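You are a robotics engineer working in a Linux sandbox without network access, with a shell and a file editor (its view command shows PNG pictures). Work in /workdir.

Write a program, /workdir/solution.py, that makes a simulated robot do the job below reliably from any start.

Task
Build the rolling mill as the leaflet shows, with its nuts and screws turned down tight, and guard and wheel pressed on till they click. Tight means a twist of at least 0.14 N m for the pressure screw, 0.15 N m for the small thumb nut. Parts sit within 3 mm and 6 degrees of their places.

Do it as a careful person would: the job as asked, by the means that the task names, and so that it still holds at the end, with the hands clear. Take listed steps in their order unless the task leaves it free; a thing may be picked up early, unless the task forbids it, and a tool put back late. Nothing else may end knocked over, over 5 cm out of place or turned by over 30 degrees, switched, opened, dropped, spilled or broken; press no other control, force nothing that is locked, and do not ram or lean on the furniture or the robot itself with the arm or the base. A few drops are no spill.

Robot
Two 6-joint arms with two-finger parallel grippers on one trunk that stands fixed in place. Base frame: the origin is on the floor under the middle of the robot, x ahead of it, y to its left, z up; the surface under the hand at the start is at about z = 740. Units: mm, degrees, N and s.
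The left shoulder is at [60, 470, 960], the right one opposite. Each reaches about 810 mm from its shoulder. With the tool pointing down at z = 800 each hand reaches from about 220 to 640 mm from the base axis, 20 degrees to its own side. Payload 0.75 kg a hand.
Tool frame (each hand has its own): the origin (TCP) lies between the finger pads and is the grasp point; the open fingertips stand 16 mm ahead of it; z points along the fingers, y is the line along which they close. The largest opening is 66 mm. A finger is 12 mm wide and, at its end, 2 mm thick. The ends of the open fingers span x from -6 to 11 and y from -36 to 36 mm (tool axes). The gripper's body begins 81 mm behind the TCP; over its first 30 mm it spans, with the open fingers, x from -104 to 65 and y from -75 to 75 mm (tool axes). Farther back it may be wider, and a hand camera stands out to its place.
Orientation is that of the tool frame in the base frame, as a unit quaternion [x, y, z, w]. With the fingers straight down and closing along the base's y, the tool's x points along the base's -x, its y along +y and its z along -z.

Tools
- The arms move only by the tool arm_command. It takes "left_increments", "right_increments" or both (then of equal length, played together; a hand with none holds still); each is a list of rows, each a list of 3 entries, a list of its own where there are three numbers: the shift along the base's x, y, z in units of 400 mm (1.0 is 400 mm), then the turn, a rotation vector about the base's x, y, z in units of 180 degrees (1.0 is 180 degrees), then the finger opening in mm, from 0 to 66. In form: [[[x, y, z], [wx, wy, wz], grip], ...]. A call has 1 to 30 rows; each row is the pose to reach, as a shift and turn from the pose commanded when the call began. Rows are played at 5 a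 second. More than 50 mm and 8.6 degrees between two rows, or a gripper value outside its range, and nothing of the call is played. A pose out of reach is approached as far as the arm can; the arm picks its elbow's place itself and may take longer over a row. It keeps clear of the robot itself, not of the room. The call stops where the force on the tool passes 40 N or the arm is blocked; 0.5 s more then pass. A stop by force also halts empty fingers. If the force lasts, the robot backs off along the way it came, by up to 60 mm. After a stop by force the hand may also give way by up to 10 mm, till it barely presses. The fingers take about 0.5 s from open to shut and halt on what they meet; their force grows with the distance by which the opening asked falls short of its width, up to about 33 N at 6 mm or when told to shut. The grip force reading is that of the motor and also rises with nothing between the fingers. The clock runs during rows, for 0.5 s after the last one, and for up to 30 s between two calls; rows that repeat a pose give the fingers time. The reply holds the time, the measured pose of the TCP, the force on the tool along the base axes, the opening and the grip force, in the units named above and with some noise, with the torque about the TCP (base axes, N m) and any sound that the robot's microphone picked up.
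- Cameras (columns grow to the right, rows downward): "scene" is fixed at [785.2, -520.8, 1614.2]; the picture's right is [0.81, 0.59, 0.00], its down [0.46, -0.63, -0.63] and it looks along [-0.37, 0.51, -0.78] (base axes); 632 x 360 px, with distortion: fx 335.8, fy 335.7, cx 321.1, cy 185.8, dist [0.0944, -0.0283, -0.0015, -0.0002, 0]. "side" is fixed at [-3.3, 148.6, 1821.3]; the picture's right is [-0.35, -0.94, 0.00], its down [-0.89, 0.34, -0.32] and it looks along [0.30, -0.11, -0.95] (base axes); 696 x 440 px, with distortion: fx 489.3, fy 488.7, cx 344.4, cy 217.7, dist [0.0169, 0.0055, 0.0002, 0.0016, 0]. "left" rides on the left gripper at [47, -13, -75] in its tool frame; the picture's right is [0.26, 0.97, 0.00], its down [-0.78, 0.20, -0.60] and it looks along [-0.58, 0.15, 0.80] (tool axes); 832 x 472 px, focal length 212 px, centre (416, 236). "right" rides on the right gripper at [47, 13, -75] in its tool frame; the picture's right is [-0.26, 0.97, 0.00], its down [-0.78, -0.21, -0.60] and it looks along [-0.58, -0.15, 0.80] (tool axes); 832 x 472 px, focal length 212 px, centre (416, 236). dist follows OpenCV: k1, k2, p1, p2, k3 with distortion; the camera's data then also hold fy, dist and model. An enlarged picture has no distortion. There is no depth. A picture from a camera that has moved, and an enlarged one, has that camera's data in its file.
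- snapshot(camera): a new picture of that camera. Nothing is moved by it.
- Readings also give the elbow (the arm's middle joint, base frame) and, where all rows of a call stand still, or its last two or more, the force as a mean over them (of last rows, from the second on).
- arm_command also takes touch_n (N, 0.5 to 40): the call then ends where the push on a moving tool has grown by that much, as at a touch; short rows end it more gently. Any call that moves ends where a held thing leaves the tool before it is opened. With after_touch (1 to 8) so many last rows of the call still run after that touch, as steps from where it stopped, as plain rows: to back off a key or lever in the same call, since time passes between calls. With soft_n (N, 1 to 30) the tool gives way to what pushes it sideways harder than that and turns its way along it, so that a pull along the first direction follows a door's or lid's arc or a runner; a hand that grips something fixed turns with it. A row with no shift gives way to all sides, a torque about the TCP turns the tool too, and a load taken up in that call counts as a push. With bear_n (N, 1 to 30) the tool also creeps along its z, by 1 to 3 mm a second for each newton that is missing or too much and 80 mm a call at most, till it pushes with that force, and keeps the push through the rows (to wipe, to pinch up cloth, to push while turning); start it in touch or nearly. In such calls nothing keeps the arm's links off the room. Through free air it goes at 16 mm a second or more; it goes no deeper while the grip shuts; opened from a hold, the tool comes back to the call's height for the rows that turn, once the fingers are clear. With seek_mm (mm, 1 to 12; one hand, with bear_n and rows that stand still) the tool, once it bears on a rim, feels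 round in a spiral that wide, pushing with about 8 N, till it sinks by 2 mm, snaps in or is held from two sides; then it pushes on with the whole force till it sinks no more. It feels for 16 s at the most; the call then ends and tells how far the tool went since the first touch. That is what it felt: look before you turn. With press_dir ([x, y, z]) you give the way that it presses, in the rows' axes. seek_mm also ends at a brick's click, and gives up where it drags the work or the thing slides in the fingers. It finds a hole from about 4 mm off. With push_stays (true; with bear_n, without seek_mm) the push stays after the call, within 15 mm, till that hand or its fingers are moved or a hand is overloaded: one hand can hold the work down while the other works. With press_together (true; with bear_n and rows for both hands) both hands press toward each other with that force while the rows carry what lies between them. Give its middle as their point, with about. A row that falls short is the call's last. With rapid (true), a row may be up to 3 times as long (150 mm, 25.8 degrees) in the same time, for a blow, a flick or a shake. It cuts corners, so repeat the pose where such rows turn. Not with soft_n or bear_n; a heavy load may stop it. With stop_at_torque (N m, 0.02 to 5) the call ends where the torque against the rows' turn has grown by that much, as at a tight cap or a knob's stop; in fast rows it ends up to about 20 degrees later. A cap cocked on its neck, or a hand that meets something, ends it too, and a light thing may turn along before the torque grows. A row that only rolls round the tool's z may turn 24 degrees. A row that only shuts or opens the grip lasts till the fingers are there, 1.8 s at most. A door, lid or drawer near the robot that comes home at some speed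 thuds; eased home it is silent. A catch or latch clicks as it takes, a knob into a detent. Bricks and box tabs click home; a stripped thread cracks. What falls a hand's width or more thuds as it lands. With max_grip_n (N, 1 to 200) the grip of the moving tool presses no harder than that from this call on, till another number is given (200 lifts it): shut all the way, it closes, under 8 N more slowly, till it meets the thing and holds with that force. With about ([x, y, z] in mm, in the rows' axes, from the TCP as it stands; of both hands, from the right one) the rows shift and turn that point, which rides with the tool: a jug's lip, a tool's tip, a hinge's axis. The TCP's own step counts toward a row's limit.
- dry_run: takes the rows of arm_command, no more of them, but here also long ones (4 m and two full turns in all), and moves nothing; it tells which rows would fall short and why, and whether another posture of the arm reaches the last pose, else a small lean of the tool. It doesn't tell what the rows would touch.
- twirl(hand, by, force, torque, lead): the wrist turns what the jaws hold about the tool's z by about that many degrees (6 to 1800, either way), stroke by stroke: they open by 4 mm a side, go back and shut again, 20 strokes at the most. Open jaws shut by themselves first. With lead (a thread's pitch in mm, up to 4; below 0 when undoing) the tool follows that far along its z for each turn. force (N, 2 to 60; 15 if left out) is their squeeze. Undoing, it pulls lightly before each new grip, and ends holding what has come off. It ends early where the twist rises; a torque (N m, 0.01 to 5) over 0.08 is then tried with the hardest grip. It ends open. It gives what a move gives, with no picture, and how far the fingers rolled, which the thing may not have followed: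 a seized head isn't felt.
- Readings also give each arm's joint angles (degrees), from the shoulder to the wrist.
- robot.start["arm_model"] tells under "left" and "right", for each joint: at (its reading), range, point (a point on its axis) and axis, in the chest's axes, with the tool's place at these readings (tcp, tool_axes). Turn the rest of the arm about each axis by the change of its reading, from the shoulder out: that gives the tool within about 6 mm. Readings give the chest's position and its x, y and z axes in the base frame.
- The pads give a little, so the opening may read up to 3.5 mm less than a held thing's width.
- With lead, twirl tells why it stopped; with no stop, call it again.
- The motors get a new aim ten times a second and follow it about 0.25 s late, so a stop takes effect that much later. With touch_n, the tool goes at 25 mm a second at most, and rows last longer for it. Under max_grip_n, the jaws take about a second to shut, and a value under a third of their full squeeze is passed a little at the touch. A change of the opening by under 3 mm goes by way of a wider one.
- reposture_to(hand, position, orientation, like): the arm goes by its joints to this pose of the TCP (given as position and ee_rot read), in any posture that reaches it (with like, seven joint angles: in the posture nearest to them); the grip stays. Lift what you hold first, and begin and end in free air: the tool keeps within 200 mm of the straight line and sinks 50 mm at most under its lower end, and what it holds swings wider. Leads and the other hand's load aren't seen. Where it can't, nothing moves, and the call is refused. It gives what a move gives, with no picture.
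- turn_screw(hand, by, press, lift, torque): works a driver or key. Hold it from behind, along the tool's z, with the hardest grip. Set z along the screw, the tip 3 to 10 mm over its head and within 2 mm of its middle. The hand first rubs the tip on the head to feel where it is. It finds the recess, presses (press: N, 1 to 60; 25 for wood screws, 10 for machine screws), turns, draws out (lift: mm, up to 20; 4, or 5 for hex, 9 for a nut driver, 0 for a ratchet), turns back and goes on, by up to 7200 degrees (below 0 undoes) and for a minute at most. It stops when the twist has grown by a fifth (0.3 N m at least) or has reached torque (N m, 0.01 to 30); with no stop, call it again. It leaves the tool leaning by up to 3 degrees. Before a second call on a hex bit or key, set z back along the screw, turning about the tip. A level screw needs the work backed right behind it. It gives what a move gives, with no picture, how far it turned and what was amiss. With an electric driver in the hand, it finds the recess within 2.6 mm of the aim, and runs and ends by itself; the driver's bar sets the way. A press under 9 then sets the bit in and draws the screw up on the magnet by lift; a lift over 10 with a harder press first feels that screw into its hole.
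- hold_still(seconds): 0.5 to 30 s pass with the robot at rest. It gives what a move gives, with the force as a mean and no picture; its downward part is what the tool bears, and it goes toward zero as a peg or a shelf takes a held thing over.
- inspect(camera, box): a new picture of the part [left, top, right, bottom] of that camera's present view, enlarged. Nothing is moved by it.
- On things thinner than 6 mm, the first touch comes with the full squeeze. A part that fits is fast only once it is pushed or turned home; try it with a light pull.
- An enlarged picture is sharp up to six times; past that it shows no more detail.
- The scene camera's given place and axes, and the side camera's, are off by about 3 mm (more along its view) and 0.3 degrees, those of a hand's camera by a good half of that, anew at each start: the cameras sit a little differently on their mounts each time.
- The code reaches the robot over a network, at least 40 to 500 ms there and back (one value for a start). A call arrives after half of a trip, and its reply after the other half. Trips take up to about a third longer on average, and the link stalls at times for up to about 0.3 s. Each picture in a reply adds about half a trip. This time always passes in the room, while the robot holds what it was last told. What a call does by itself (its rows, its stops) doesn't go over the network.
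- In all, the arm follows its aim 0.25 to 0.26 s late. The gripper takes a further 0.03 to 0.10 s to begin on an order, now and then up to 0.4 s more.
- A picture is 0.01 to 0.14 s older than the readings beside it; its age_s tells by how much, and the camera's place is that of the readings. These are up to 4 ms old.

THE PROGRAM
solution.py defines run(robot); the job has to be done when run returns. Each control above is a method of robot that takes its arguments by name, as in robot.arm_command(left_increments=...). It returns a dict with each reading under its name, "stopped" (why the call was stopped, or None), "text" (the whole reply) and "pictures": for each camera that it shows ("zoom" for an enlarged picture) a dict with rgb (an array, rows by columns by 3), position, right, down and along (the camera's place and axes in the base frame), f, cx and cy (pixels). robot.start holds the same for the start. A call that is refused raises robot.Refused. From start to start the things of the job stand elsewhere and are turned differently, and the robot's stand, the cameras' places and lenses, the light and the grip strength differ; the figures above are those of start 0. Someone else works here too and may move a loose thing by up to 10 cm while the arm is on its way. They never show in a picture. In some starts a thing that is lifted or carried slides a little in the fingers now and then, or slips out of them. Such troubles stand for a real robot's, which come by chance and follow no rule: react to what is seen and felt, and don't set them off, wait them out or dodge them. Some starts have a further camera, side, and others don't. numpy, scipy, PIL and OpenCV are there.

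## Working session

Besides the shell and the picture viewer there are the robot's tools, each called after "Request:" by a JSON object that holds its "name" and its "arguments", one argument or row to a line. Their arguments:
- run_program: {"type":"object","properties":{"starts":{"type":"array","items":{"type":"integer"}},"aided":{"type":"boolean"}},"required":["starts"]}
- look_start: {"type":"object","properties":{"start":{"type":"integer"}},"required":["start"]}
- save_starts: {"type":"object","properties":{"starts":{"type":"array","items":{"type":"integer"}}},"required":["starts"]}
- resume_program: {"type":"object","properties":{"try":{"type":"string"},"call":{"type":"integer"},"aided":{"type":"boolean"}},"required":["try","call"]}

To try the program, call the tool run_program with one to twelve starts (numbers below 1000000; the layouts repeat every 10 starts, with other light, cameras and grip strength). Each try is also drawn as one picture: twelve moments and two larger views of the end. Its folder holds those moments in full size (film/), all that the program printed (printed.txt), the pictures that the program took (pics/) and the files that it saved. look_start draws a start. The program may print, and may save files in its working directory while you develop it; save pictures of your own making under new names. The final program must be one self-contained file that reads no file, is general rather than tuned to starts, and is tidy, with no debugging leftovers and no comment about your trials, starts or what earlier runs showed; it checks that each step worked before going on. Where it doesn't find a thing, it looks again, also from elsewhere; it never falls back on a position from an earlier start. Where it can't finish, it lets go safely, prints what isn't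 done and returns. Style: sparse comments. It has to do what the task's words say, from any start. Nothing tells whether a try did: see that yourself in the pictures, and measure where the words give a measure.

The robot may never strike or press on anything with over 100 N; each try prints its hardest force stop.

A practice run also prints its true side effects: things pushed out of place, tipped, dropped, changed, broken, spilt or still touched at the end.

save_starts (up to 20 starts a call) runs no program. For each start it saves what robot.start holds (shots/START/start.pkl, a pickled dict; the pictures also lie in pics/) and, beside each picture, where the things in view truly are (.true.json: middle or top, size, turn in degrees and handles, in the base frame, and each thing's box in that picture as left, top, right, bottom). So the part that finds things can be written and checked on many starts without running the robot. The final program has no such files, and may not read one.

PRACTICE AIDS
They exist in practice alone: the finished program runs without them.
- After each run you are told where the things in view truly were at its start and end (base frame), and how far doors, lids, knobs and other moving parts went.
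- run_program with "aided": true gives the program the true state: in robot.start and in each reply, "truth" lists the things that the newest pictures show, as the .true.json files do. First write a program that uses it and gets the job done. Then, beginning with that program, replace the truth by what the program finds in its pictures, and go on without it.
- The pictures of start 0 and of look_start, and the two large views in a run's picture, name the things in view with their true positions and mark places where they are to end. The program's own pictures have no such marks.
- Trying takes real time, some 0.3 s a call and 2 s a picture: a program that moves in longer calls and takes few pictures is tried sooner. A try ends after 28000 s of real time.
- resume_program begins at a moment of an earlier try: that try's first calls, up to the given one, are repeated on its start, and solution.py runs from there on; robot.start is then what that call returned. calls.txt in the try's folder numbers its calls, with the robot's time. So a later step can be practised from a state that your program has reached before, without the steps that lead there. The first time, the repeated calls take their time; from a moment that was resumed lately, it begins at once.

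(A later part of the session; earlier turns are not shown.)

```bash
cd /workdir; cat src/40_scene.py src/42_survey.py
```

```text
# ---------------------------------------------------------------- the scene

FRAME_SPOTS = (480, 30), (400, 30), (580, 30), (480, 180), (480, -120)


class Scene:
    """Where things are, and how the arms truly stand."""

    def __init__(self, robot):
        self.robot = robot
        self.arms = [Arm(robot, 'left'), Arm(robot, 'right')]
        self.frames, self.sightings = [], []
        self.parts, self.boards, self.overviews = [], [], []
        self.traces, self.decoys = [], []
        far = (CELLS[..., 0] > 660) & (abs(CELLS[..., 1] - 75) < 325)
        self.backdrop = (TABLE + np.where(far, 260, 145 * (CELLS[..., 0] > 200))).astype('f4')
        self.inland, self.busy, self.unsure = None, None, False

    @property
    def frame(self):
        return self.frames[-1]

    def things(self, but=(), boards=True):
        things = [(FRAME, self.frame)] if self.frames and FRAME not in but else []
        return things + self.boards * boards + [
            (part.kind.shape, part.pose if part.seat is None else self.frame @ part.seat)
            for part in self.parts if part not in but]

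    def terrain(self, but=()):
        return Terrain(self.backdrop, self.things(but))

    def travel(self, arm, T, load=(), terrain=None, opening=None, rest=1):
        """Rises, crosses at the lowest height that is clear, and comes down to T."""
        terrain = terrain or self.terrain()
        if self.busy is not arm:
            self.park(self.busy)
            self.busy = arm
        points = np.r_[hand_points(max(arm.gap, opening or 0)), np.reshape(load, (-1, 3))]
        arm.bound_for = T
        least = TABLE + (75 + 20 * len(arm.mishaps)) * (norm(T[:2, 3] - arm.goal[:2, 3]) > 120)
        for z in np.arange(min(arm.goal[2, 3], T[2, 3]), TABLE + 360, 12):
            A, B = arm.raised(arm.goal, z), arm.raised(T, z)
            across = arm.fk(np.linspace(arm.joints(A), arm.joints(B), 30) + arm.errors[:6])
            if terrain.room(across, points, 14).min() > 16 and apply(across, points)[..., 2].min() > least:
                break
        path = [arm.straight(arm.goal, A, 25), arm.sweep(A, B), arm.straight(B, T, 25)]
        arm.grip, arm.trim = arm.grip if opening is None else opening, np.zeros(6)
        if not arm.play(np.concatenate(path), rest):
            raise Trouble(f'the {arm.name} arm met something on its way')
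        if rest > 2:
            arm.settle()

    def park(self, arm):
        if arm:
            self.busy = arm
            self.travel(arm, shift(250, -500 * arm.sign, TABLE + 250) @ DOWN, rest=0)
            self.busy = None

    def look(self, arm, point, distance, wrist=None, unlike=()):
        """Brings the point into view: with the least motion, the wrist as given, or unlike some earlier rays."""
        terrain, poses = self.terrain(), arm.viewpoints(point, distance)
        joints = arm.joints(poses)
        cost = arm.strain(poses) + norm(joints - arm.want, axis=1) / 30
        if wrist is not None:
            cost += norm(joints[:, (3, 5)] - wrist, axis=1) / 8
        for ray in unlike:
            cost += np.maximum(35 - angle(point - apply(poses, arm.given_mount[:3, 3]), ray), 0) / 3
        for k in np.argsort(cost)[:300]:
            if cost[k] < np.inf and terrain.room(poses[k], hand_points(OPEN), 14) > 20:
                self.travel(arm, poses[k], terrain=terrain, opening=OPEN, rest=3)
                return True
        return False

    def note(self, view, fit):
        """Adds a sighting of the frame and fits the arms' errors and the frame's place to all."""
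        to_camera = np.kron(np.eye(2), view.pose[:3, :3].T)
        spread = np.linalg.inv(to_camera @ fit.weight @ to_camera.T + 1e-4 * np.eye(6))
        weight = np.linalg.cholesky(np.linalg.inv(spread + np.diag([0.05] * 3 + [0.2] * 3) ** 2)).T
        self.sightings.append((self.arms.index(view.arm), len(self.frames) - 1, view.joints,
                               inv(view.pose) @ fit.pose, weight))
        self.adjust()
        log('note', view.arm.name, fit.score, fit.seen, 'miss', self.miss, 'err', view.arm.errors, 'frame', self.frame[:2, 3], heading(self.frame))  # DEV

    def adjust(self):
        which, stand, joints, seen, weights = map(np.array, zip(*self.sightings))
        likely = np.tile([1.5, 0.4, 0.6, 3, 1.5, 2.5] + [0.2] * 3 + [1.5] * 3, 2)

        def frames(x):
            return shift(np.c_[x[24::3], x[25::3], np.full(len(self.frames), TABLE)]) @ turn(Z, x[26::3])

        def misses(x):
            cameras = np.zeros((len(which), 4, 4))
            for k, arm in enumerate(self.arms):
                cameras[which == k] = arm.true_poses(joints[which == k], x[12 * k:12 * k + 12])[1]
            steps = step_between(inv(cameras) @ frames(x)[stand], seen, FRAME.centre)
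            weighed = (weights @ steps[..., None])[..., 0]
            weighed /= np.sqrt(1 + (weighed ** 2).mean(1, keepdims=True) / 4) ** 0.75
            return np.r_[weighed.ravel(), x[:24] / likely, (x - start)[24:] / 1000]

        start = np.concatenate([arm.errors for arm in self.arms]
                               + [(T[0, 3], T[1, 3], heading(T)) for T in self.frames])
        x = least_squares(misses, start, max_nfev=12).x
        self.arms[0].errors, self.arms[1].errors, self.frames = x[:12], x[12:24], list(frames(x))
        self.miss = misses(x)[:6 * len(which)].reshape(-1, 6).std(1).round(1)[-12:]  # DEV

    def find_frame(self, arm, spots, moved=True):
        """Looks for the frame round each spot in turn, knowing nothing of how it stands."""
        for spot in spots:
            if not self.look(arm, np.r_[spot, TABLE + 50], 380):
                continue
            view = arm.snapshot()
            for blob in blobs(blue(view), 900)[:2]:
                middle = view.ground(np.argwhere(blob).mean(0)[::-1], TABLE + 35)
                if not 250 < middle[0] < 750 or abs(middle[1]) > 350 or not self.look(arm, middle, 370):
                    continue
                view = arm.zoom(arm.pixels(middle + grid(100, 100, (-35, 100), 300)))
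                mask = blue(view)
                fits = [fit for blob in blobs(mask, 3000)[:1] for fit in
                        search(FRAME, view, mask, blob, turn(Z, np.arange(0, 360, 5)), keep=3)]
                fits += [Fit(FRAME, fit.pose @ turn(Z, 180), [view], 8) for fit in fits]
                log('find', [round(float(f.score), 2) for f in fits])  # DEV
                best = max(fits, key=lambda fit: fit.score, default=None)
                if best and best.score > 0.4:
                    if moved:
                        self.frames.append(best.pose)
                    self.note(view, best)
                    self.unsure = False
                    return
                break
        raise Trouble('the frame was not found')

    def refind_frame(self, arm, guesses):
        """Finds the frame after it has been moved, from where the hand is if it can."""
        view, others = arm.snapshot(), self.things(but=[FRAME], boards=False)
        fit = max((Fit(FRAME, levelled(T), [view], 10, others, ON_TABLE) for T in guesses), key=lambda f: f.score)
        log('  refind', fit.score, fit.seen, step_between(guesses[0], fit.pose), fit.pose[:2, 3], heading(fit.pose))  # DEV
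        if fit.score < 0.6:
            return self.find_frame(arm, [guesses[0][:2, 3], *FRAME_SPOTS])
        self.frames.append(fit.pose)
        self.note(view, fit)
        self.unsure = False

    def calibrate(self, arm):
        for distance, wrist in ((300, (-40, 80)), (220, (35, 130)), (280, (40, -20)),
                                (200, (-30, -90)), (330, (0, -130))):
            if self.look(arm, apply(self.frame, (0, 0, 55)), distance, wrist):
                view = arm.close_up(FRAME, self.frame, 10)
                fit = Fit(FRAME, self.frame, [view], 8)
                if fit.score > 0.35:
                    self.note(view, fit)

    def spot(self, view, within=520):
        """Identifies whatever has a part's colour in a whole view and is not yet accounted for."""
        ground = view.ground(np.dstack(np.mgrid[:472, :832][::-1]), TABLE + 10)
        near = (ground[..., 0] > 200) & (norm(ground - view.pose[:3, 3], axis=2) < within)
        masks = colours(view)
        for colour in ('red', 'grey', 'dark', 'brass', 'copper'):
            kinds = [SCREW, YOKE] if colour == 'dark' else [k for k in KINDS if k.colour == colour]
            tried = np.zeros(near.shape, bool)
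            for _ in range(12):
                open_to = near & ~tried & view.uncovered(self.sure_things(), 3)
                blob = next((b for b in blobs(masks[colour] & open_to, 12) if part_sized(view, b, masks)), None)
                if blob is None:
                    break
                pixels, place = np.argwhere(blob)[:, ::-1], ground[blob].mean(0)
                tried |= blob
                if not self.missing() and any(norm(place - at) < 25 for shade, at in self.decoys if shade == colour):
                    continue
                slack = 14 * view.scale(place)
                zoom = view.arm.zoom(np.r_[pixels - slack, pixels + slack])
                part = self.identify(zoom, colour, carried_over(grown(blob, 1), view, zoom), kinds)
                log('  spot', colour, place, part and (part.kind.name, part.quality, part.middle))  # DEV
                if part:
                    tried = tried & ~blob | (view.silhouette(part.thing) > 0)
                    self.enter(part)
                else:
                    self.decoys.append((colour, place))

    def sure_things(self):
        return self.things(but=[part for part in self.parts if part.quality < 0.58], boards=False)

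    def identify(self, view, colour, region, kinds):
        others, mask = self.sure_things(), colours(view)[colour]
        blob = (mask > 0) & region & view.uncovered(others)
        found = recognise(view, mask, blob, kinds, others) if blob.sum() > 50 else None
        if found is None:
            return None
        kind, fit, quality = found
        if view.silhouette((kind.shape, fit.pose))[blob].mean() < 0.1:
            return None
        if kind in (LONG, SHORT):
            kind = roller_kind(view.arm.close_up(LONG.shape, fit.pose), fit.pose)
        if kind is None or quality < 0.5 and kind not in self.missing():
            return None
        fit, lead = righted(kind, fit, view, others)
        return Part(kind, fit.pose, quality, view, lead)

    def enter(self, part):
        """Adds a sighting to the parts, as a new one or as a second view of a known one."""
        rivals = [other for other in self.parts if other.seat is None and other.same_as(part)]
        if not rivals:
            part.ground()
        best = max(rivals + [part], key=lambda p: p.quality + p.examined)
        for other in rivals + [part]:
            if other is not best and other.kind is best.kind and not best.examined:
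                best.correct(other.middle - best.middle, other.spread)
                best.lead += other.belief(best.pose)
        if best.lead < 0:
            best.pose, best.lead = best.pose @ LOOKALIKES[best.kind][0], -best.lead
        self.parts = [other for other in self.parts if other not in rivals] + [best]

    def missing(self):
        """The kinds of which some parts are not found."""
        return [kind for kind in KINDS
                if sum(p.kind is kind and p.quality > 0.47 for p in self.parts) < kind.count]

    def weed(self):
        """Keeps the likeliest parts of each kind."""
        self.parts = [part for kind in KINDS for part in
                      sorted((p for p in self.parts if p.kind is kind), key=lambda p: -p.quality)[:kind.count]]

    def lose(self, part):
        log('lost', part.kind.name, part.middle)  # DEV
        self.parts.remove(part)
        self.traces.append(part.middle)

    def overview(self, arm, x, y, pitch, yaw=0):
        T = shift(x, -y * arm.sign, TABLE + 255) @ turn(Z, yaw * arm.sign) @ turn(Y, -pitch) @ DOWN
        if arm.strain(T) == np.inf:
            return
        self.travel(arm, T, opening=OPEN, rest=2)
        view = arm.snapshot()
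        if arm.table_hue is None:
            arm.table_hue = table_hue(view)
        self.overviews.append(view)
        self.spot(view)

    def survey(self):
        for arm in self.arms[::-1]:
            for x, pitch in ((400, 0), (255, 0), (490, 14), (500, 32)):
                self.overview(arm, x, 270, pitch)
        self.chart()
        self.seek()
        self.chart()

    def seek(self, kinds=KINDS):
        """Looks from more and more places until the parts of those kinds are accounted for."""
        places = [(400, 270, 0), (255, 270, 0), (470, 270, 14), (480, 270, 32), (330, 90, 5, 40),
                  (440, 110, 25, 40), (270, 470, 0), (440, 470, 8), (540, 450, 25), (250, 90, 0, 40),
                  (380, 300, 10, 60), (380, 300, 10, -60)]
        for place, arm in itertools.product(places[4:] + places[:4], self.arms):
            if not set(kinds) & set(self.missing()):
                return
            self.overview(arm, *place)

    def track(self):
        """Looks, from several sides, round the places where parts have gone astray."""
        while self.traces:
            point, unlike = np.r_[self.traces.pop()[:2], TABLE + 15], []
            arms = sorted(self.arms, key=lambda arm: norm(point - arm.shoulder) - 150 * (arm is self.busy))
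            for arm, distance in zip(np.repeat(arms, (3, 2)), (260, 230, 300, 260, 230)):
                if self.missing() and self.look(arm, point, distance, unlike=unlike):
                    view = arm.snapshot()
                    unlike.append(point - view.pose[:3, 3])
                    self.update(view, 480)

    def chart(self):
        """Works out the boards' places, the table's extent, and what else stands on it."""
        self.weed()
        masks = [colours(view) for view in self.overviews]
        wood = charted(self.overviews, [m['wood'] for m in masks], TABLE + 8) > 0.3
        outlines = [cv2.minAreaRect(CELLS[blob].astype('f4')) for blob in blobs(grown(grown(wood, -2), 2), 1200)[:3]]
        poses = [shift(*centre, TABLE) @ turn(Z, slant + k * 90) for centre, _, slant in outlines for k in range(4)]
        self.boards = []
        for shape, kind, holder in zip(BOARDS, (LONG, WHEEL), ((35, 5, 33), (90, -92, 56))):
            for part in [part for part in self.parts if part.kind is kind][:bool(poses)]:
                T = min(poses, key=lambda T: norm(apply(T, holder) - part.middle))
                views = sorted(self.overviews, key=lambda v: -v.edges(shape, T)[3] * v.scale(T[:3, 3]))
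                fit = Fit(shape, T, views[:1], 14, self.things(boards=False), prior=ON_TABLE)
                log('board', fit.score, fit.seen, step_between(T, fit.pose), fit.pose[:3, 3], heading(fit.pose))  # DEV
                self.boards.append((shape, levelled(fit.pose)))
        bare = [grown(grown(m['table'], -1), 1) | ~view.uncovered(self.things(), 3)
                for view, m in zip(self.overviews, masks)]
        clear = blobs(grown(grown(charted(self.overviews, bare, TABLE) > 0.45, -2), 2), 1)[0]
        top = np.zeros(clear.shape, 'u1')
        footprint(top, CELLS[clear], 1, CELL)
        self.inland = CELL * cv2.distanceTransform(grown(top, 1), cv2.DIST_L2, 5)
        unknown = grown(grown((top.cumsum(0) > 3) & ~clear, -7), 7)
        rise = np.zeros(unknown.shape, 'f4')
        for k in range(1, len(rise)):
            rise[k] = unknown[k] * np.clip(rise[k - 1] + 1.8 * CELL, 15, 260)
        self.backdrop = TABLE + rise

    def floor(self, points):
        """The height of the table, or of a board, under each point."""
        heights = np.full(points.shape[:-1], TABLE)
        for shape, T in self.boards:
            heights[(abs((points[..., :2] - T[:2, 3]) @ T[:2, :2]) < shape.solids[0].max(0)[:2]).all(-1)] += 8.6
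        return heights

    def bedded(self, part):
        """A part's pose without the few mm by which it seems to float or to sink into its floor."""
        corners = apply(part.pose, part.kind.shape.corners)
        gap = (corners[:, 2] - self.floor(corners)).min()
        return shift(0, 0, -gap if abs(gap) < 6 else 0) @ part.pose

    def examine(self, arm, part, reach=12, least=0.33):
        """Measures a loose part anew from where the hand is; False if it is not there."""
        kind, others = part.kind, self.things(but=[part], boards=False)
        view = arm.close_up(kind.shape, part.pose, reach)
        fit = Fit(kind.shape, part.pose, [view], reach / 2, others)
        if FRAME.distance(apply(inv(self.frame), part.middle)) < 30 and part.middle[2] > TABLE + 55:
            quality = 0.8 * fit.score * (fit.seen > 0.2)
        else:
            mask, outline = colours(view)[kind.colour], view.silhouette(part.thing)
            blob = (grown(outline, reach * view.scale(part.middle) / 3) & mask & view.uncovered(others)) > 0
            if blob.sum() < 50:
                return False
            lowest = apply(part.pose, kind.shape.corners)[:, 2].min()
            fits = search(kind.shape, view, mask, blob, [placed(part.pose, 0)], others, 1, lowest) + [fit]
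            quality, fit = max(((likeness(kind, fit, view, mask, others), fit) for fit in fits), key=first)
            again = recognise(view, mask, blob, [kind], others) if quality < 0.58 else None
            if again and again[2] > 1.1 * quality:
                _, fit, quality = again
        log('  examine', kind.name, quality, np.array(getattr(fit, 'info', 0)), step_between(part.pose, fit.pose, kind.shape.centre))  # DEV
        if quality < least:
            show(view, [(kind.shape, fit.pose)], others)  # DEV
            return False
        fit, part.lead = righted(kind, fit, view, others, part.belief(fit.pose))
        part.pose, part.spread = fit.pose, Part(kind, fit.pose, quality, view).spread
        part.quality, part.examined = max(quality, 0.6), True
        show(view, [part.thing], others)  # DEV
        return True

    def make_sure(self, arm, part):
        """Looks at a part from other sides while it is in doubt which way round it lies."""
        unlike = [part.middle - arm.camera[:3, 3]]
        while part.kind in LOOKALIKES and part.lead < 10 + part.kind.shape.radius / 3 and len(unlike) < 3:
            if not self.look(arm, part.middle, 130 + part.kind.shape.radius, unlike=unlike):
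                break
            unlike.append(part.middle - arm.camera[:3, 3])
            self.examine(arm, part, least=0.45)
        return len(unlike) == 1

    def update(self, view, within):
        """Takes in what has gone from the nearer part of a whole view, and what has come into it."""
        masks = colours(view)
        for part in [p for p in self.parts if p.seat is None and norm(p.middle - view.pose[:3, 3]) < within]:
            corners = apply(part.pose, part.kind.shape.corners)
            if view.sees(corners, self.things(but=[part], boards=False)).mean() > 0.9:
                body = view.silhouette(part.thing)
                if masks[part.kind.colour][grown(body, 7 * view.scale(part.middle)) > 0].sum() < 0.12 * body.sum():
                    self.lose(part)
        self.spot(view, within)

    def review(self, arm, target):
        """Measures anew what stands close to a part that is about to be grasped."""
        for part in [p for p in self.parts if p is not target and p.seat is None]:
            corners = apply(part.pose, part.kind.shape.corners)
            close = target.kind.shape.distance(apply(inv(target.pose), corners)).min() < 30
            if close and arm.sees(corners).mean() > 0.7:
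                self.examine(arm, part, least=0.5)
        self.update(arm.snapshot(), 260)

    def sight_frame(self, arm, focus, reach=6):
        """The frame's pose as this hand's camera has it, with most weight on the given points of it."""
        others = self.things(but=[FRAME], boards=False)
        views = [arm.snapshot(), arm.zoom(arm.pixels(apply(self.frame, focus)))]
        fit = Fit(FRAME, self.frame, views[:1], reach, others, ON_TABLE)
        fit = Fit(FRAME, fit.pose, views, 1.5, others, ON_TABLE)
        log('  frame', fit.score, fit.seen, step_between(self.frame, fit.pose, np.mean(focus, 0)))  # DEV
        [show(view, [(FRAME, fit.pose)], others) for view in views]  # DEV
        self.unsure = fit.score < 0.55
        if fit.score < 0.35:
            raise Trouble('the frame is not where it was')
        if fit.score > 0.65 and norm(step_between(self.frame, fit.pose)[2:5]) > 4:
            self.frames.append(levelled(fit.pose))
        return fit.pose


def levelled(T):
    return shift(*T[:2, 3], TABLE) @ turn(Z, heading(T))


def table_hue(view):
    ground = view.ground(np.dstack(np.mgrid[:472, :832][::-1]), TABLE)
    shades = hues(view, 1)[view.uncovered(margin=4) & (abs(ground[..., :2] - (480, 0)) < (140, 560)).all(2)]
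    return np.median(shades[(shades[:, 0] < 0.03) & (shades[:, 1] > -0.12)], 0)


def blue(view):
    red, green, blue = np.moveaxis(np.log(cv2.GaussianBlur(view.rgb, (0, 0), 1.0) + 6.0), -1, 0)
    return ((blue - red > 0.3) & (blue - green > 0.12)).astype('f4')
```

```bash
cd /workdir; cat src/50_plan.py src/55_haul.py
```

```text
# ---------------------------------------------------------------- planning

class Seat:
    """A part's place on the frame. It goes in along way: over travel, the last entry of it guided.

    It may be let go early by so much; a thread stops it that far short.
    """

    def __init__(self, kind, pose, travel, entry, early=0, thread=0, way=-Z):
        self.kind, self.pose, self.way = kind, pose, way
        self.travel, self.entry, self.early, self.thread = travel, entry, early, thread

    def short(self, distance):
        return shift(-self.way * distance) @ self.pose


CHEEKS = 45.5, -45.5
STEPS = [[Seat(HALF, shift(x, 0, 44), 70, 70, early=18) for x in CHEEKS],
         [Seat(LONG, shift(0, 0, 60), 71, 14)],
         [Seat(DOUBLE, shift(x, 0, 60), 54, 54, early=12) for x in CHEEKS],
         [Seat(SHORT, shift(0, 0, 93.2), 38, 14)],
         [Seat(HALF, shift(x, 0, 109.2) @ UPENDED, 21, 21, early=12) for x in CHEEKS],
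         [Seat(FEED, shift(0, 58 * side, 16), 20, 20) for side in SIGNS],
         [Seat(GUARD, shift(-70.6, 0, 16), 96, 10)],
         [Seat(YOKE, shift(x, 0, 114), 27, 27, early=8) for x in CHEEKS],
         [Seat(NUT, shift(x, 34 * side, 128), 13, 13, thread=6.5) for x in CHEEKS for side in SIGNS],
         [Seat(SCREW, shift(x, 0, 109.2), 22.3, 22.3, thread=8) for x in CHEEKS],
         [Seat(WHEEL, shift(83, 0, 60), 15, 15, way=-X)]]
SEATS = sum(STEPS, [])

# Tool poses in the wheel's axes with the edges of the fingertips, that far apart, on the hub's face.
HUB_GAP = 16.5
HUB_PUSHES = np.concatenate([shift(7.5, 0, 0) @ turn(X, np.arange(-60, 61, 15)) @ turn(Y, slant) @ DOWN
                             @ turn(Z, spin) @ shift(-edge, 0, -16)
                             for slant in (45, 55, 65) for spin, edge in ((0, 10), (180, -2.5))])

TRANSFER = 7.0
# How much wider than the part the jaws open, the margin that they then keep sideways and below, and the cost.
LEEWAYS = (12, 4, 2, 0.0), (8, 2, 1.3, 1.5), (5, 1, 0.9, 4.0), (4, 0, -2.5, 12.0)


def crowding(terrain, tools, width, leeways):
    """The cost of what stands round each tool pose, and how far the jaws may open there."""
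    cost, opening, left = np.full(len(tools), np.inf), np.zeros(len(tools)), np.arange(len(tools))
    left = left[terrain.room(tools, BODY_POINTS, 4 * leeways[-1][1] + 1) > leeways[-1][2] + 3]
    tight = 2.0 * (terrain.room(tools[left], BODY_POINTS, 12) < 10)
    for spare, margin, below, price in leeways[::-1]:
        gap = min(width + spare, OPEN)
        fits = terrain.room(tools[left], finger_skin(gap), margin) > below
        left, tight = left[fits], tight[fits]
        cost[left], opening[left] = price + tight, gap
    return cost, opening


class Holds:
    """For each grasp of a part at some pose: what it costs an arm, and the best of its twin tool poses.

    With a load, its own grasp is the only one, and may use up the reserves that planning keeps.
    Askew, the hand comes turned by that much, and the part follows as the jaws shut.
    """

    def __init__(self, arm, kind, pose, terrain, back=40 * Z, early=0, every=1, near=None, load=None, askew=0):
        grasps, widths = (column[::every] for column in kind.grasps[:2])
        if load:
            grasps, widths = inv(load.hold)[None], np.array([load.width])
        tools = pose @ kind.twins[:, None] @ grasps
        cost = np.where(tools[..., 2, 2] < (0.1 if load else -0.1), np.maximum(tools[..., 2, 2] + 0.6, 0) * 6, np.inf)
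        for T in arm.mishaps:
            cost += 3 * (alike(tools, T) & (norm(tools[..., :2, 3] - T[:2, 3], axis=-1) < 50))
        if askew:
            tools = placed(turn(Z, askew) @ tools, apply(tools, PAD)) @ shift(-PAD)
            cost += np.where(abs(tools[..., 2, 1]) < 0.25, 3 + abs(askew) / 5, np.inf)
            widths = np.minimum(widths + 20, OPEN - 5)
        if near is not None:
            cost[~alike(tools, near)] = np.inf
        for offset in (0 * back, back):
            able = cost < np.inf
            cost[able] += arm.strain(shift(offset) @ tools[able], 0 if load else 4) / 2
        if len(cost) > 8 and not load:
            cost[cost > np.sort(cost, 0)[7]] = np.inf
        if askew:
            able = np.nonzero(cost < np.inf)
            fingers = (inv(pose) @ tools[able] @ shift(np.outer(side * (widths[able[1]] + 5) / 2, Y)) for side in SIGNS)
            near, far = (kind.shape.distance(apply(T, FINGER_POINTS[:150] * (1, side, 1))).min(1)
                         for side, T in zip(SIGNS, fingers))
            tools[able] = tools[able] @ shift(np.outer((far - near) / 2, Y))
            cost[able] += np.where(near + far > 4, 0, np.inf)
        room, opening, short = np.full(cost.shape, np.inf), np.zeros(cost.shape), np.zeros(cost.shape)
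        for width, distance in itertools.product(np.unique(widths), np.linspace(0, early, early // 3 + 1)):
            able = np.nonzero((cost < np.inf) & (widths == width) & (room > distance / 4))
            price, gap = crowding(terrain, shift(unit(back) * distance) @ tools[able], width, LEEWAYS[:3 + bool(load)])
            better = price + distance / 4 < room[able]
            at = tuple(index[better] for index in able)
            room[at], opening[at], short[at] = price[better] + distance / 4, gap[better], distance
        best = np.argmin(cost + room, 0), np.arange(len(grasps))
        self.twin, self.askew = kind.twins[best[0]], askew
        self.cost, self.tool, self.opening, self.early = (cost + room)[best], tools[best], opening[best], short[best]


def pickings(arm, kind, pose, terrain, **options):
    """The holds to pick a part up with: square on, unless those are poor."""
    holds = [Holds(arm, kind, pose, terrain, **options)]
    if holds[0].cost.min() > 7 and norm(pose[:3, 3] - arm.shoulder) < 860:
        holds += [Holds(arm, kind, pose, terrain, askew=askew, **options) for askew in (12, -12, 21, -21, 30, -30, 40, -40)]
    return min(holds, key=lambda holds: holds.cost.min())


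class Planner:
    def __init__(self, scene):
        self.scene = scene

    def at_seat(self, arm, seat, terrain, frame=None, every=1, load=None):
        frame = self.scene.frame if frame is None else frame
        back = -frame[:3, :3] @ seat.way * (seat.travel - seat.thread + 20)
        holds = Holds(arm, seat.kind, frame @ seat.short(seat.thread), terrain, back, seat.early, every, load=load)
        if not load:
            holds.cost += 4 * seat.kind.grasps[3][::every] + 5 * bool(seat.thread) * (1 + holds.tool[:, 2, 2])
        return holds

    def free_spots(self, radius, terrain, keep_clear, depth):
        """Places on level ground with room for that radius, spread over what the arms reach."""
        points = CELLS[::3, ::3].reshape(-1, 2)
        floors = self.scene.floor(points[:, None] + circle((0, 0, 0), Z, radius + 4, 8)[:, :2])
        room = np.array([terrain.height(points, radius + margin) < floors[:, 0] + height
                         for margin, height in ((4, 1), (10, 1), (25, 20), (45, 50), (75, 90))])
        able = (room[0] & (np.ptp(floors, axis=1) == 0) & (abs(points[:, 1]) < 500)
                & (sample(self.scene.inland, points) > radius + 20))
        if keep_clear is not None:
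            able &= KDTree(keep_clear[:, :2]).query(points)[0] > radius + 25
            able &= Delaunay(keep_clear[keep_clear[:, 2] < TABLE + 1, :2]).find_simplex(points) < 0
        reach = np.transpose([norm(points - arm.shoulder[:2], axis=1) for arm in self.scene.arms])
        base = np.where(able, abs(reach - 450).min(1) / 100 - 2 * room.sum(0) + (floors[:, 0] > TABLE), np.inf)
        spots = []
        for wish in ((520, 520), (470, 630), (630, 470), (545, 620), (620, 545), (440, 1100), (1100, 440)) * depth:
            cost = base + (np.maximum(reach - wish, 0) ** 2).sum(1) / 900
            if cost.min() < np.inf:
                spots.append(np.r_[points[cost.argmin()], floors[cost.argmin(), 0]])
                base[norm(points - spots[-1][:2], axis=1) < 28] = np.inf
        return spots

    def stops(self, kind, terrain, keep_clear=None, depth=1, rests=None):
        """Poses in which a part can be set down on its way."""
        shape, stops = kind.shape, []
        for rest, yaws in rests or kind.rests[:kind.steady]:
            corners = apply(resting(shape, rest, (0, 0), 0), shape.corners)
            foot = corners[corners[:, 2] < (40 if keep_clear is None else np.inf), :2]
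            stops += [resting(shape, turn(Z, yaw) @ rest, spot, spot[2])
                      for spot in self.free_spots(int(norm(foot, axis=1).max()), terrain, keep_clear, depth)
                      for yaw in range(0, yaws, 30)]
        return [T for T in stops if terrain.room(T, shape.points[::5], 4) > -1]

    def route(self, part, seat, keep_clear=None, frame=None):
        """The cost of taking a part to its seat, the arm for the first leg, and where that leg ends.

        With some points to keep clear, the first leg ends on the table and away from them.
        """
        kind, arms, terrain = part.kind, self.scene.arms, self.scene.terrain([part])
        pose, poor = self.scene.bedded(part), kind.grasps[2]
        site = (terrain, None) if frame is None else (Terrain(self.scene.backdrop, []), frame)
        routes = [(np.inf, None, None)]
        if keep_clear is None:
            routes += [(np.min(pickings(arm, kind, pose, terrain).cost + poor + self.at_seat(arm, seat, *site).cost),
                        arm, seat) for arm in arms]
        every = len(poor) // 350 * 2 + 1
        for depth, enough in ((1, TRANSFER + 4), (4, 4 * TRANSFER + 4)):
            if min(routes, key=first)[0] < enough:
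                break
            start = np.array([pickings(arm, kind, pose, terrain, every=every).cost + poor[::every] for arm in arms])
            end = np.array([self.at_seat(arm, seat, *site, every).cost + poor[::every] for arm in arms])
            stops = self.stops(kind, terrain, keep_clear, depth) if start.min() < np.inf else []
            if stops:
                halts = np.array([[Holds(arm, kind, T, terrain, every=every).cost for arm in arms] for T in stops])
                to_go = (halts + end).min((1, 2)) + TRANSFER
                onward = (halts + to_go[:, None, None]).min(0) + poor[::every]
                to_go = np.minimum(to_go, (halts + onward).min((1, 2)) + TRANSFER)
                totals = (halts + start).min(2) + np.minimum(to_go, np.inf if keep_clear is None else 50)[:, None]
                stop, arm = np.unravel_index(totals.argmin(), totals.shape)
                routes.append((totals.min(), arms[arm], stops[stop]))
        return min(routes, key=first)

    def frame_cost(self, frames):
        """How awkward the work is with the frame at each of these poses."""
        def least(point, attitudes, prices):
            tools = frames[:, None] @ shift(point) @ np.concatenate([attitudes @ T for T in HALF_TURNS])
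            return np.min([np.minimum(arm.strain(tools).min(1) + price, 12 + price + np.maximum(
                norm(arm.wrist(tools), axis=2).min(1) - 590, 0) / 4) for arm, price in zip(self.scene.arms, prices)], 0)

        upright = DOWN @ turn(Z, [0, 90])
        along = turn(X, [-15, 0, 15]) @ DOWN @ turn(Z, 90)
        cost = least((-7, 0, 130), turn(X, [-30, -15, 0, 15, 30]) @ DOWN, (0, 99)) * 2
        cost += least((98, 0, 60), turn(X, [-50, -35, 35, 50]) @ shift(0, 0, 55) @ along[1], (20, 0))
        for x in CHEEKS:
            cost += least((x, 0, 140), along, (0, 4)) * 2 + least((x, 0, 205), upright, (3, 0)) * 2
            cost += sum(least((x, 34 * side, 172), upright, (3, 0)) for side in SIGNS) * 2
        return cost

    def haul(self, gain):
        """The move of the frame that makes the work easiest, or None if none gains that much."""
        scene, (grips, apart) = self.scene, frame_grips()
        loose = [part for part in scene.parts if part.seat is None and part.kind not in (LONG, SHORT, WHEEL)]
        fixed, touched = scene.terrain(loose + [FRAME]), Bystanders(loose)
        start = np.r_[scene.frame[:2, 3], heading(scene.frame)]
        moves = np.mgrid[300:561:13, -130:131:13, -45:46:15].reshape(3, -1).T - start * (1, 1, 0)
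        x, y, yaw = (start + moves * np.linspace(0, 1, 7)[:, None, None]).T
        paths = shift(np.dstack([x, y, np.full(x.shape, TABLE)])) @ turn(Z, yaw)
        rims = apply(paths[:, 1:].astype('f4'), FRAME_RIM).reshape(len(paths), -1, 3)
        clear = ((fixed.height(rims, 9) < TABLE + 1).all(1)
                 & (sample(scene.inland, apply(paths[:, -1], FRAME_RIM * 0.8)) > 0).all(1))
        paths, rims, grazed = paths[clear], rims[clear], touched(rims[clear])
        effort = self.frame_cost(paths[:, -1]) + norm(moves[clear] / (60, 60, 20), axis=1)
        bound, hand = effort + TRANSFER * touched.count(grazed), hand_points(44)[::3].astype('f4')
        best = self.frame_cost(scene.frame[None])[0] - gain, None
        for k in np.argsort(bound)[:400]:
            if bound[k] > best[0]:
                break
            tools = paths[k] @ grips[:, None]
            hands = apply(tools.astype('f4'), hand).reshape(len(grips), -1, 3)
            walled = np.where((fixed.height(hands, 9) + 8 < hands[..., 2]).all(1), 0, np.inf)
            left, right = (arm.strain(tools).max(1) + walled for arm in scene.arms)
            near = touched(hands)
            near = near[:, None] | near | grazed[k]
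            total = np.where(apart, left[:, None] + right + TRANSFER * touched.count(near), np.inf) + effort[k]
            pair = np.unravel_index(total.argmin(), total.shape)
            if total[pair] < best[0]:
                best = total[pair], Haul(grips[list(pair)], paths[k, -1], np.concatenate([rims[k], *hands[list(pair)]]),
                                         touched.named(near[pair]))
        log('haul', best[0], 'stay', self.frame_cost(scene.frame[None]), best[1] and (self.frame_cost(best[1].end[None]), best[1].end[:2, 3], round(heading(best[1].end)), [p.kind.name for p in best[1].in_way], best[1].grips[:, :3, 2:].round(1).transpose(0, 2, 1).tolist()))  # DEV
        return best[1]


FRAME_RIM = np.concatenate([grid((-88, 64), (y, y), (0, 0), 12) for y in (-76, 76)]
                           + [grid((x, x), 76, (0, 0), 12) for x in (-88, 64)]).astype('f4')
Haul = collections.namedtuple('Haul', 'grips end swept in_way')


@functools.lru_cache
def frame_grips():
    """Tool poses on the frame that take a post low down from outside, and which pairs leave room for both hands."""
    grips = []
    for a, b, tilt, spin in itertools.product(SIGNS, SIGNS, (38, 50, 62), HALF_TURNS):
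        post = shift(a * 45.5, b * 31, 62)
        grips += [post @ turn(Y, a * tilt) @ DOWN @ spin, post @ turn(X, -b * tilt) @ DOWN @ turn(Z, 90) @ spin]
    grips = np.array([T for T in grips if FRAME.distance(apply(T, hand_points(44))).min() > 1.5])
    hands = [KDTree(apply(T, hand_points(44)[::3])) for T in grips]
    return grips, np.array([[not a.count_neighbors(b, 48) for a in hands] for b in hands])


class Bystanders:
    """Tells, as bits, which of some parts each set of points comes too near."""

    def __init__(self, parts):
        self.parts, self.bits = parts, 1 << np.arange(len(parts))
        self.chart, self.taller = np.zeros(CELLS.shape[:2], int), np.zeros(400, int)
        for part, bit in zip(parts, self.bits):
            corners, cells = apply(part.pose, part.kind.shape.corners), np.zeros(self.chart.shape, 'u1')
            footprint(cells, corners, 1, CELL)
            self.chart[grown(cells, 4) > 0] |= bit
            self.taller[:int(corners[:, 2].max() - TABLE) + 12] |= bit

    def __call__(self, points):
        heights = np.clip(points[..., 2] - TABLE, 0, 399).astype(int)
        return np.bitwise_or.reduce(sample(self.chart, points) & self.taller[heights], 1)

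    def count(self, bits):
        return (np.expand_dims(bits, -1) & self.bits > 0).sum(-1)

    def named(self, bits):
        return list(itertools.compress(self.parts, bits & self.bits))
```

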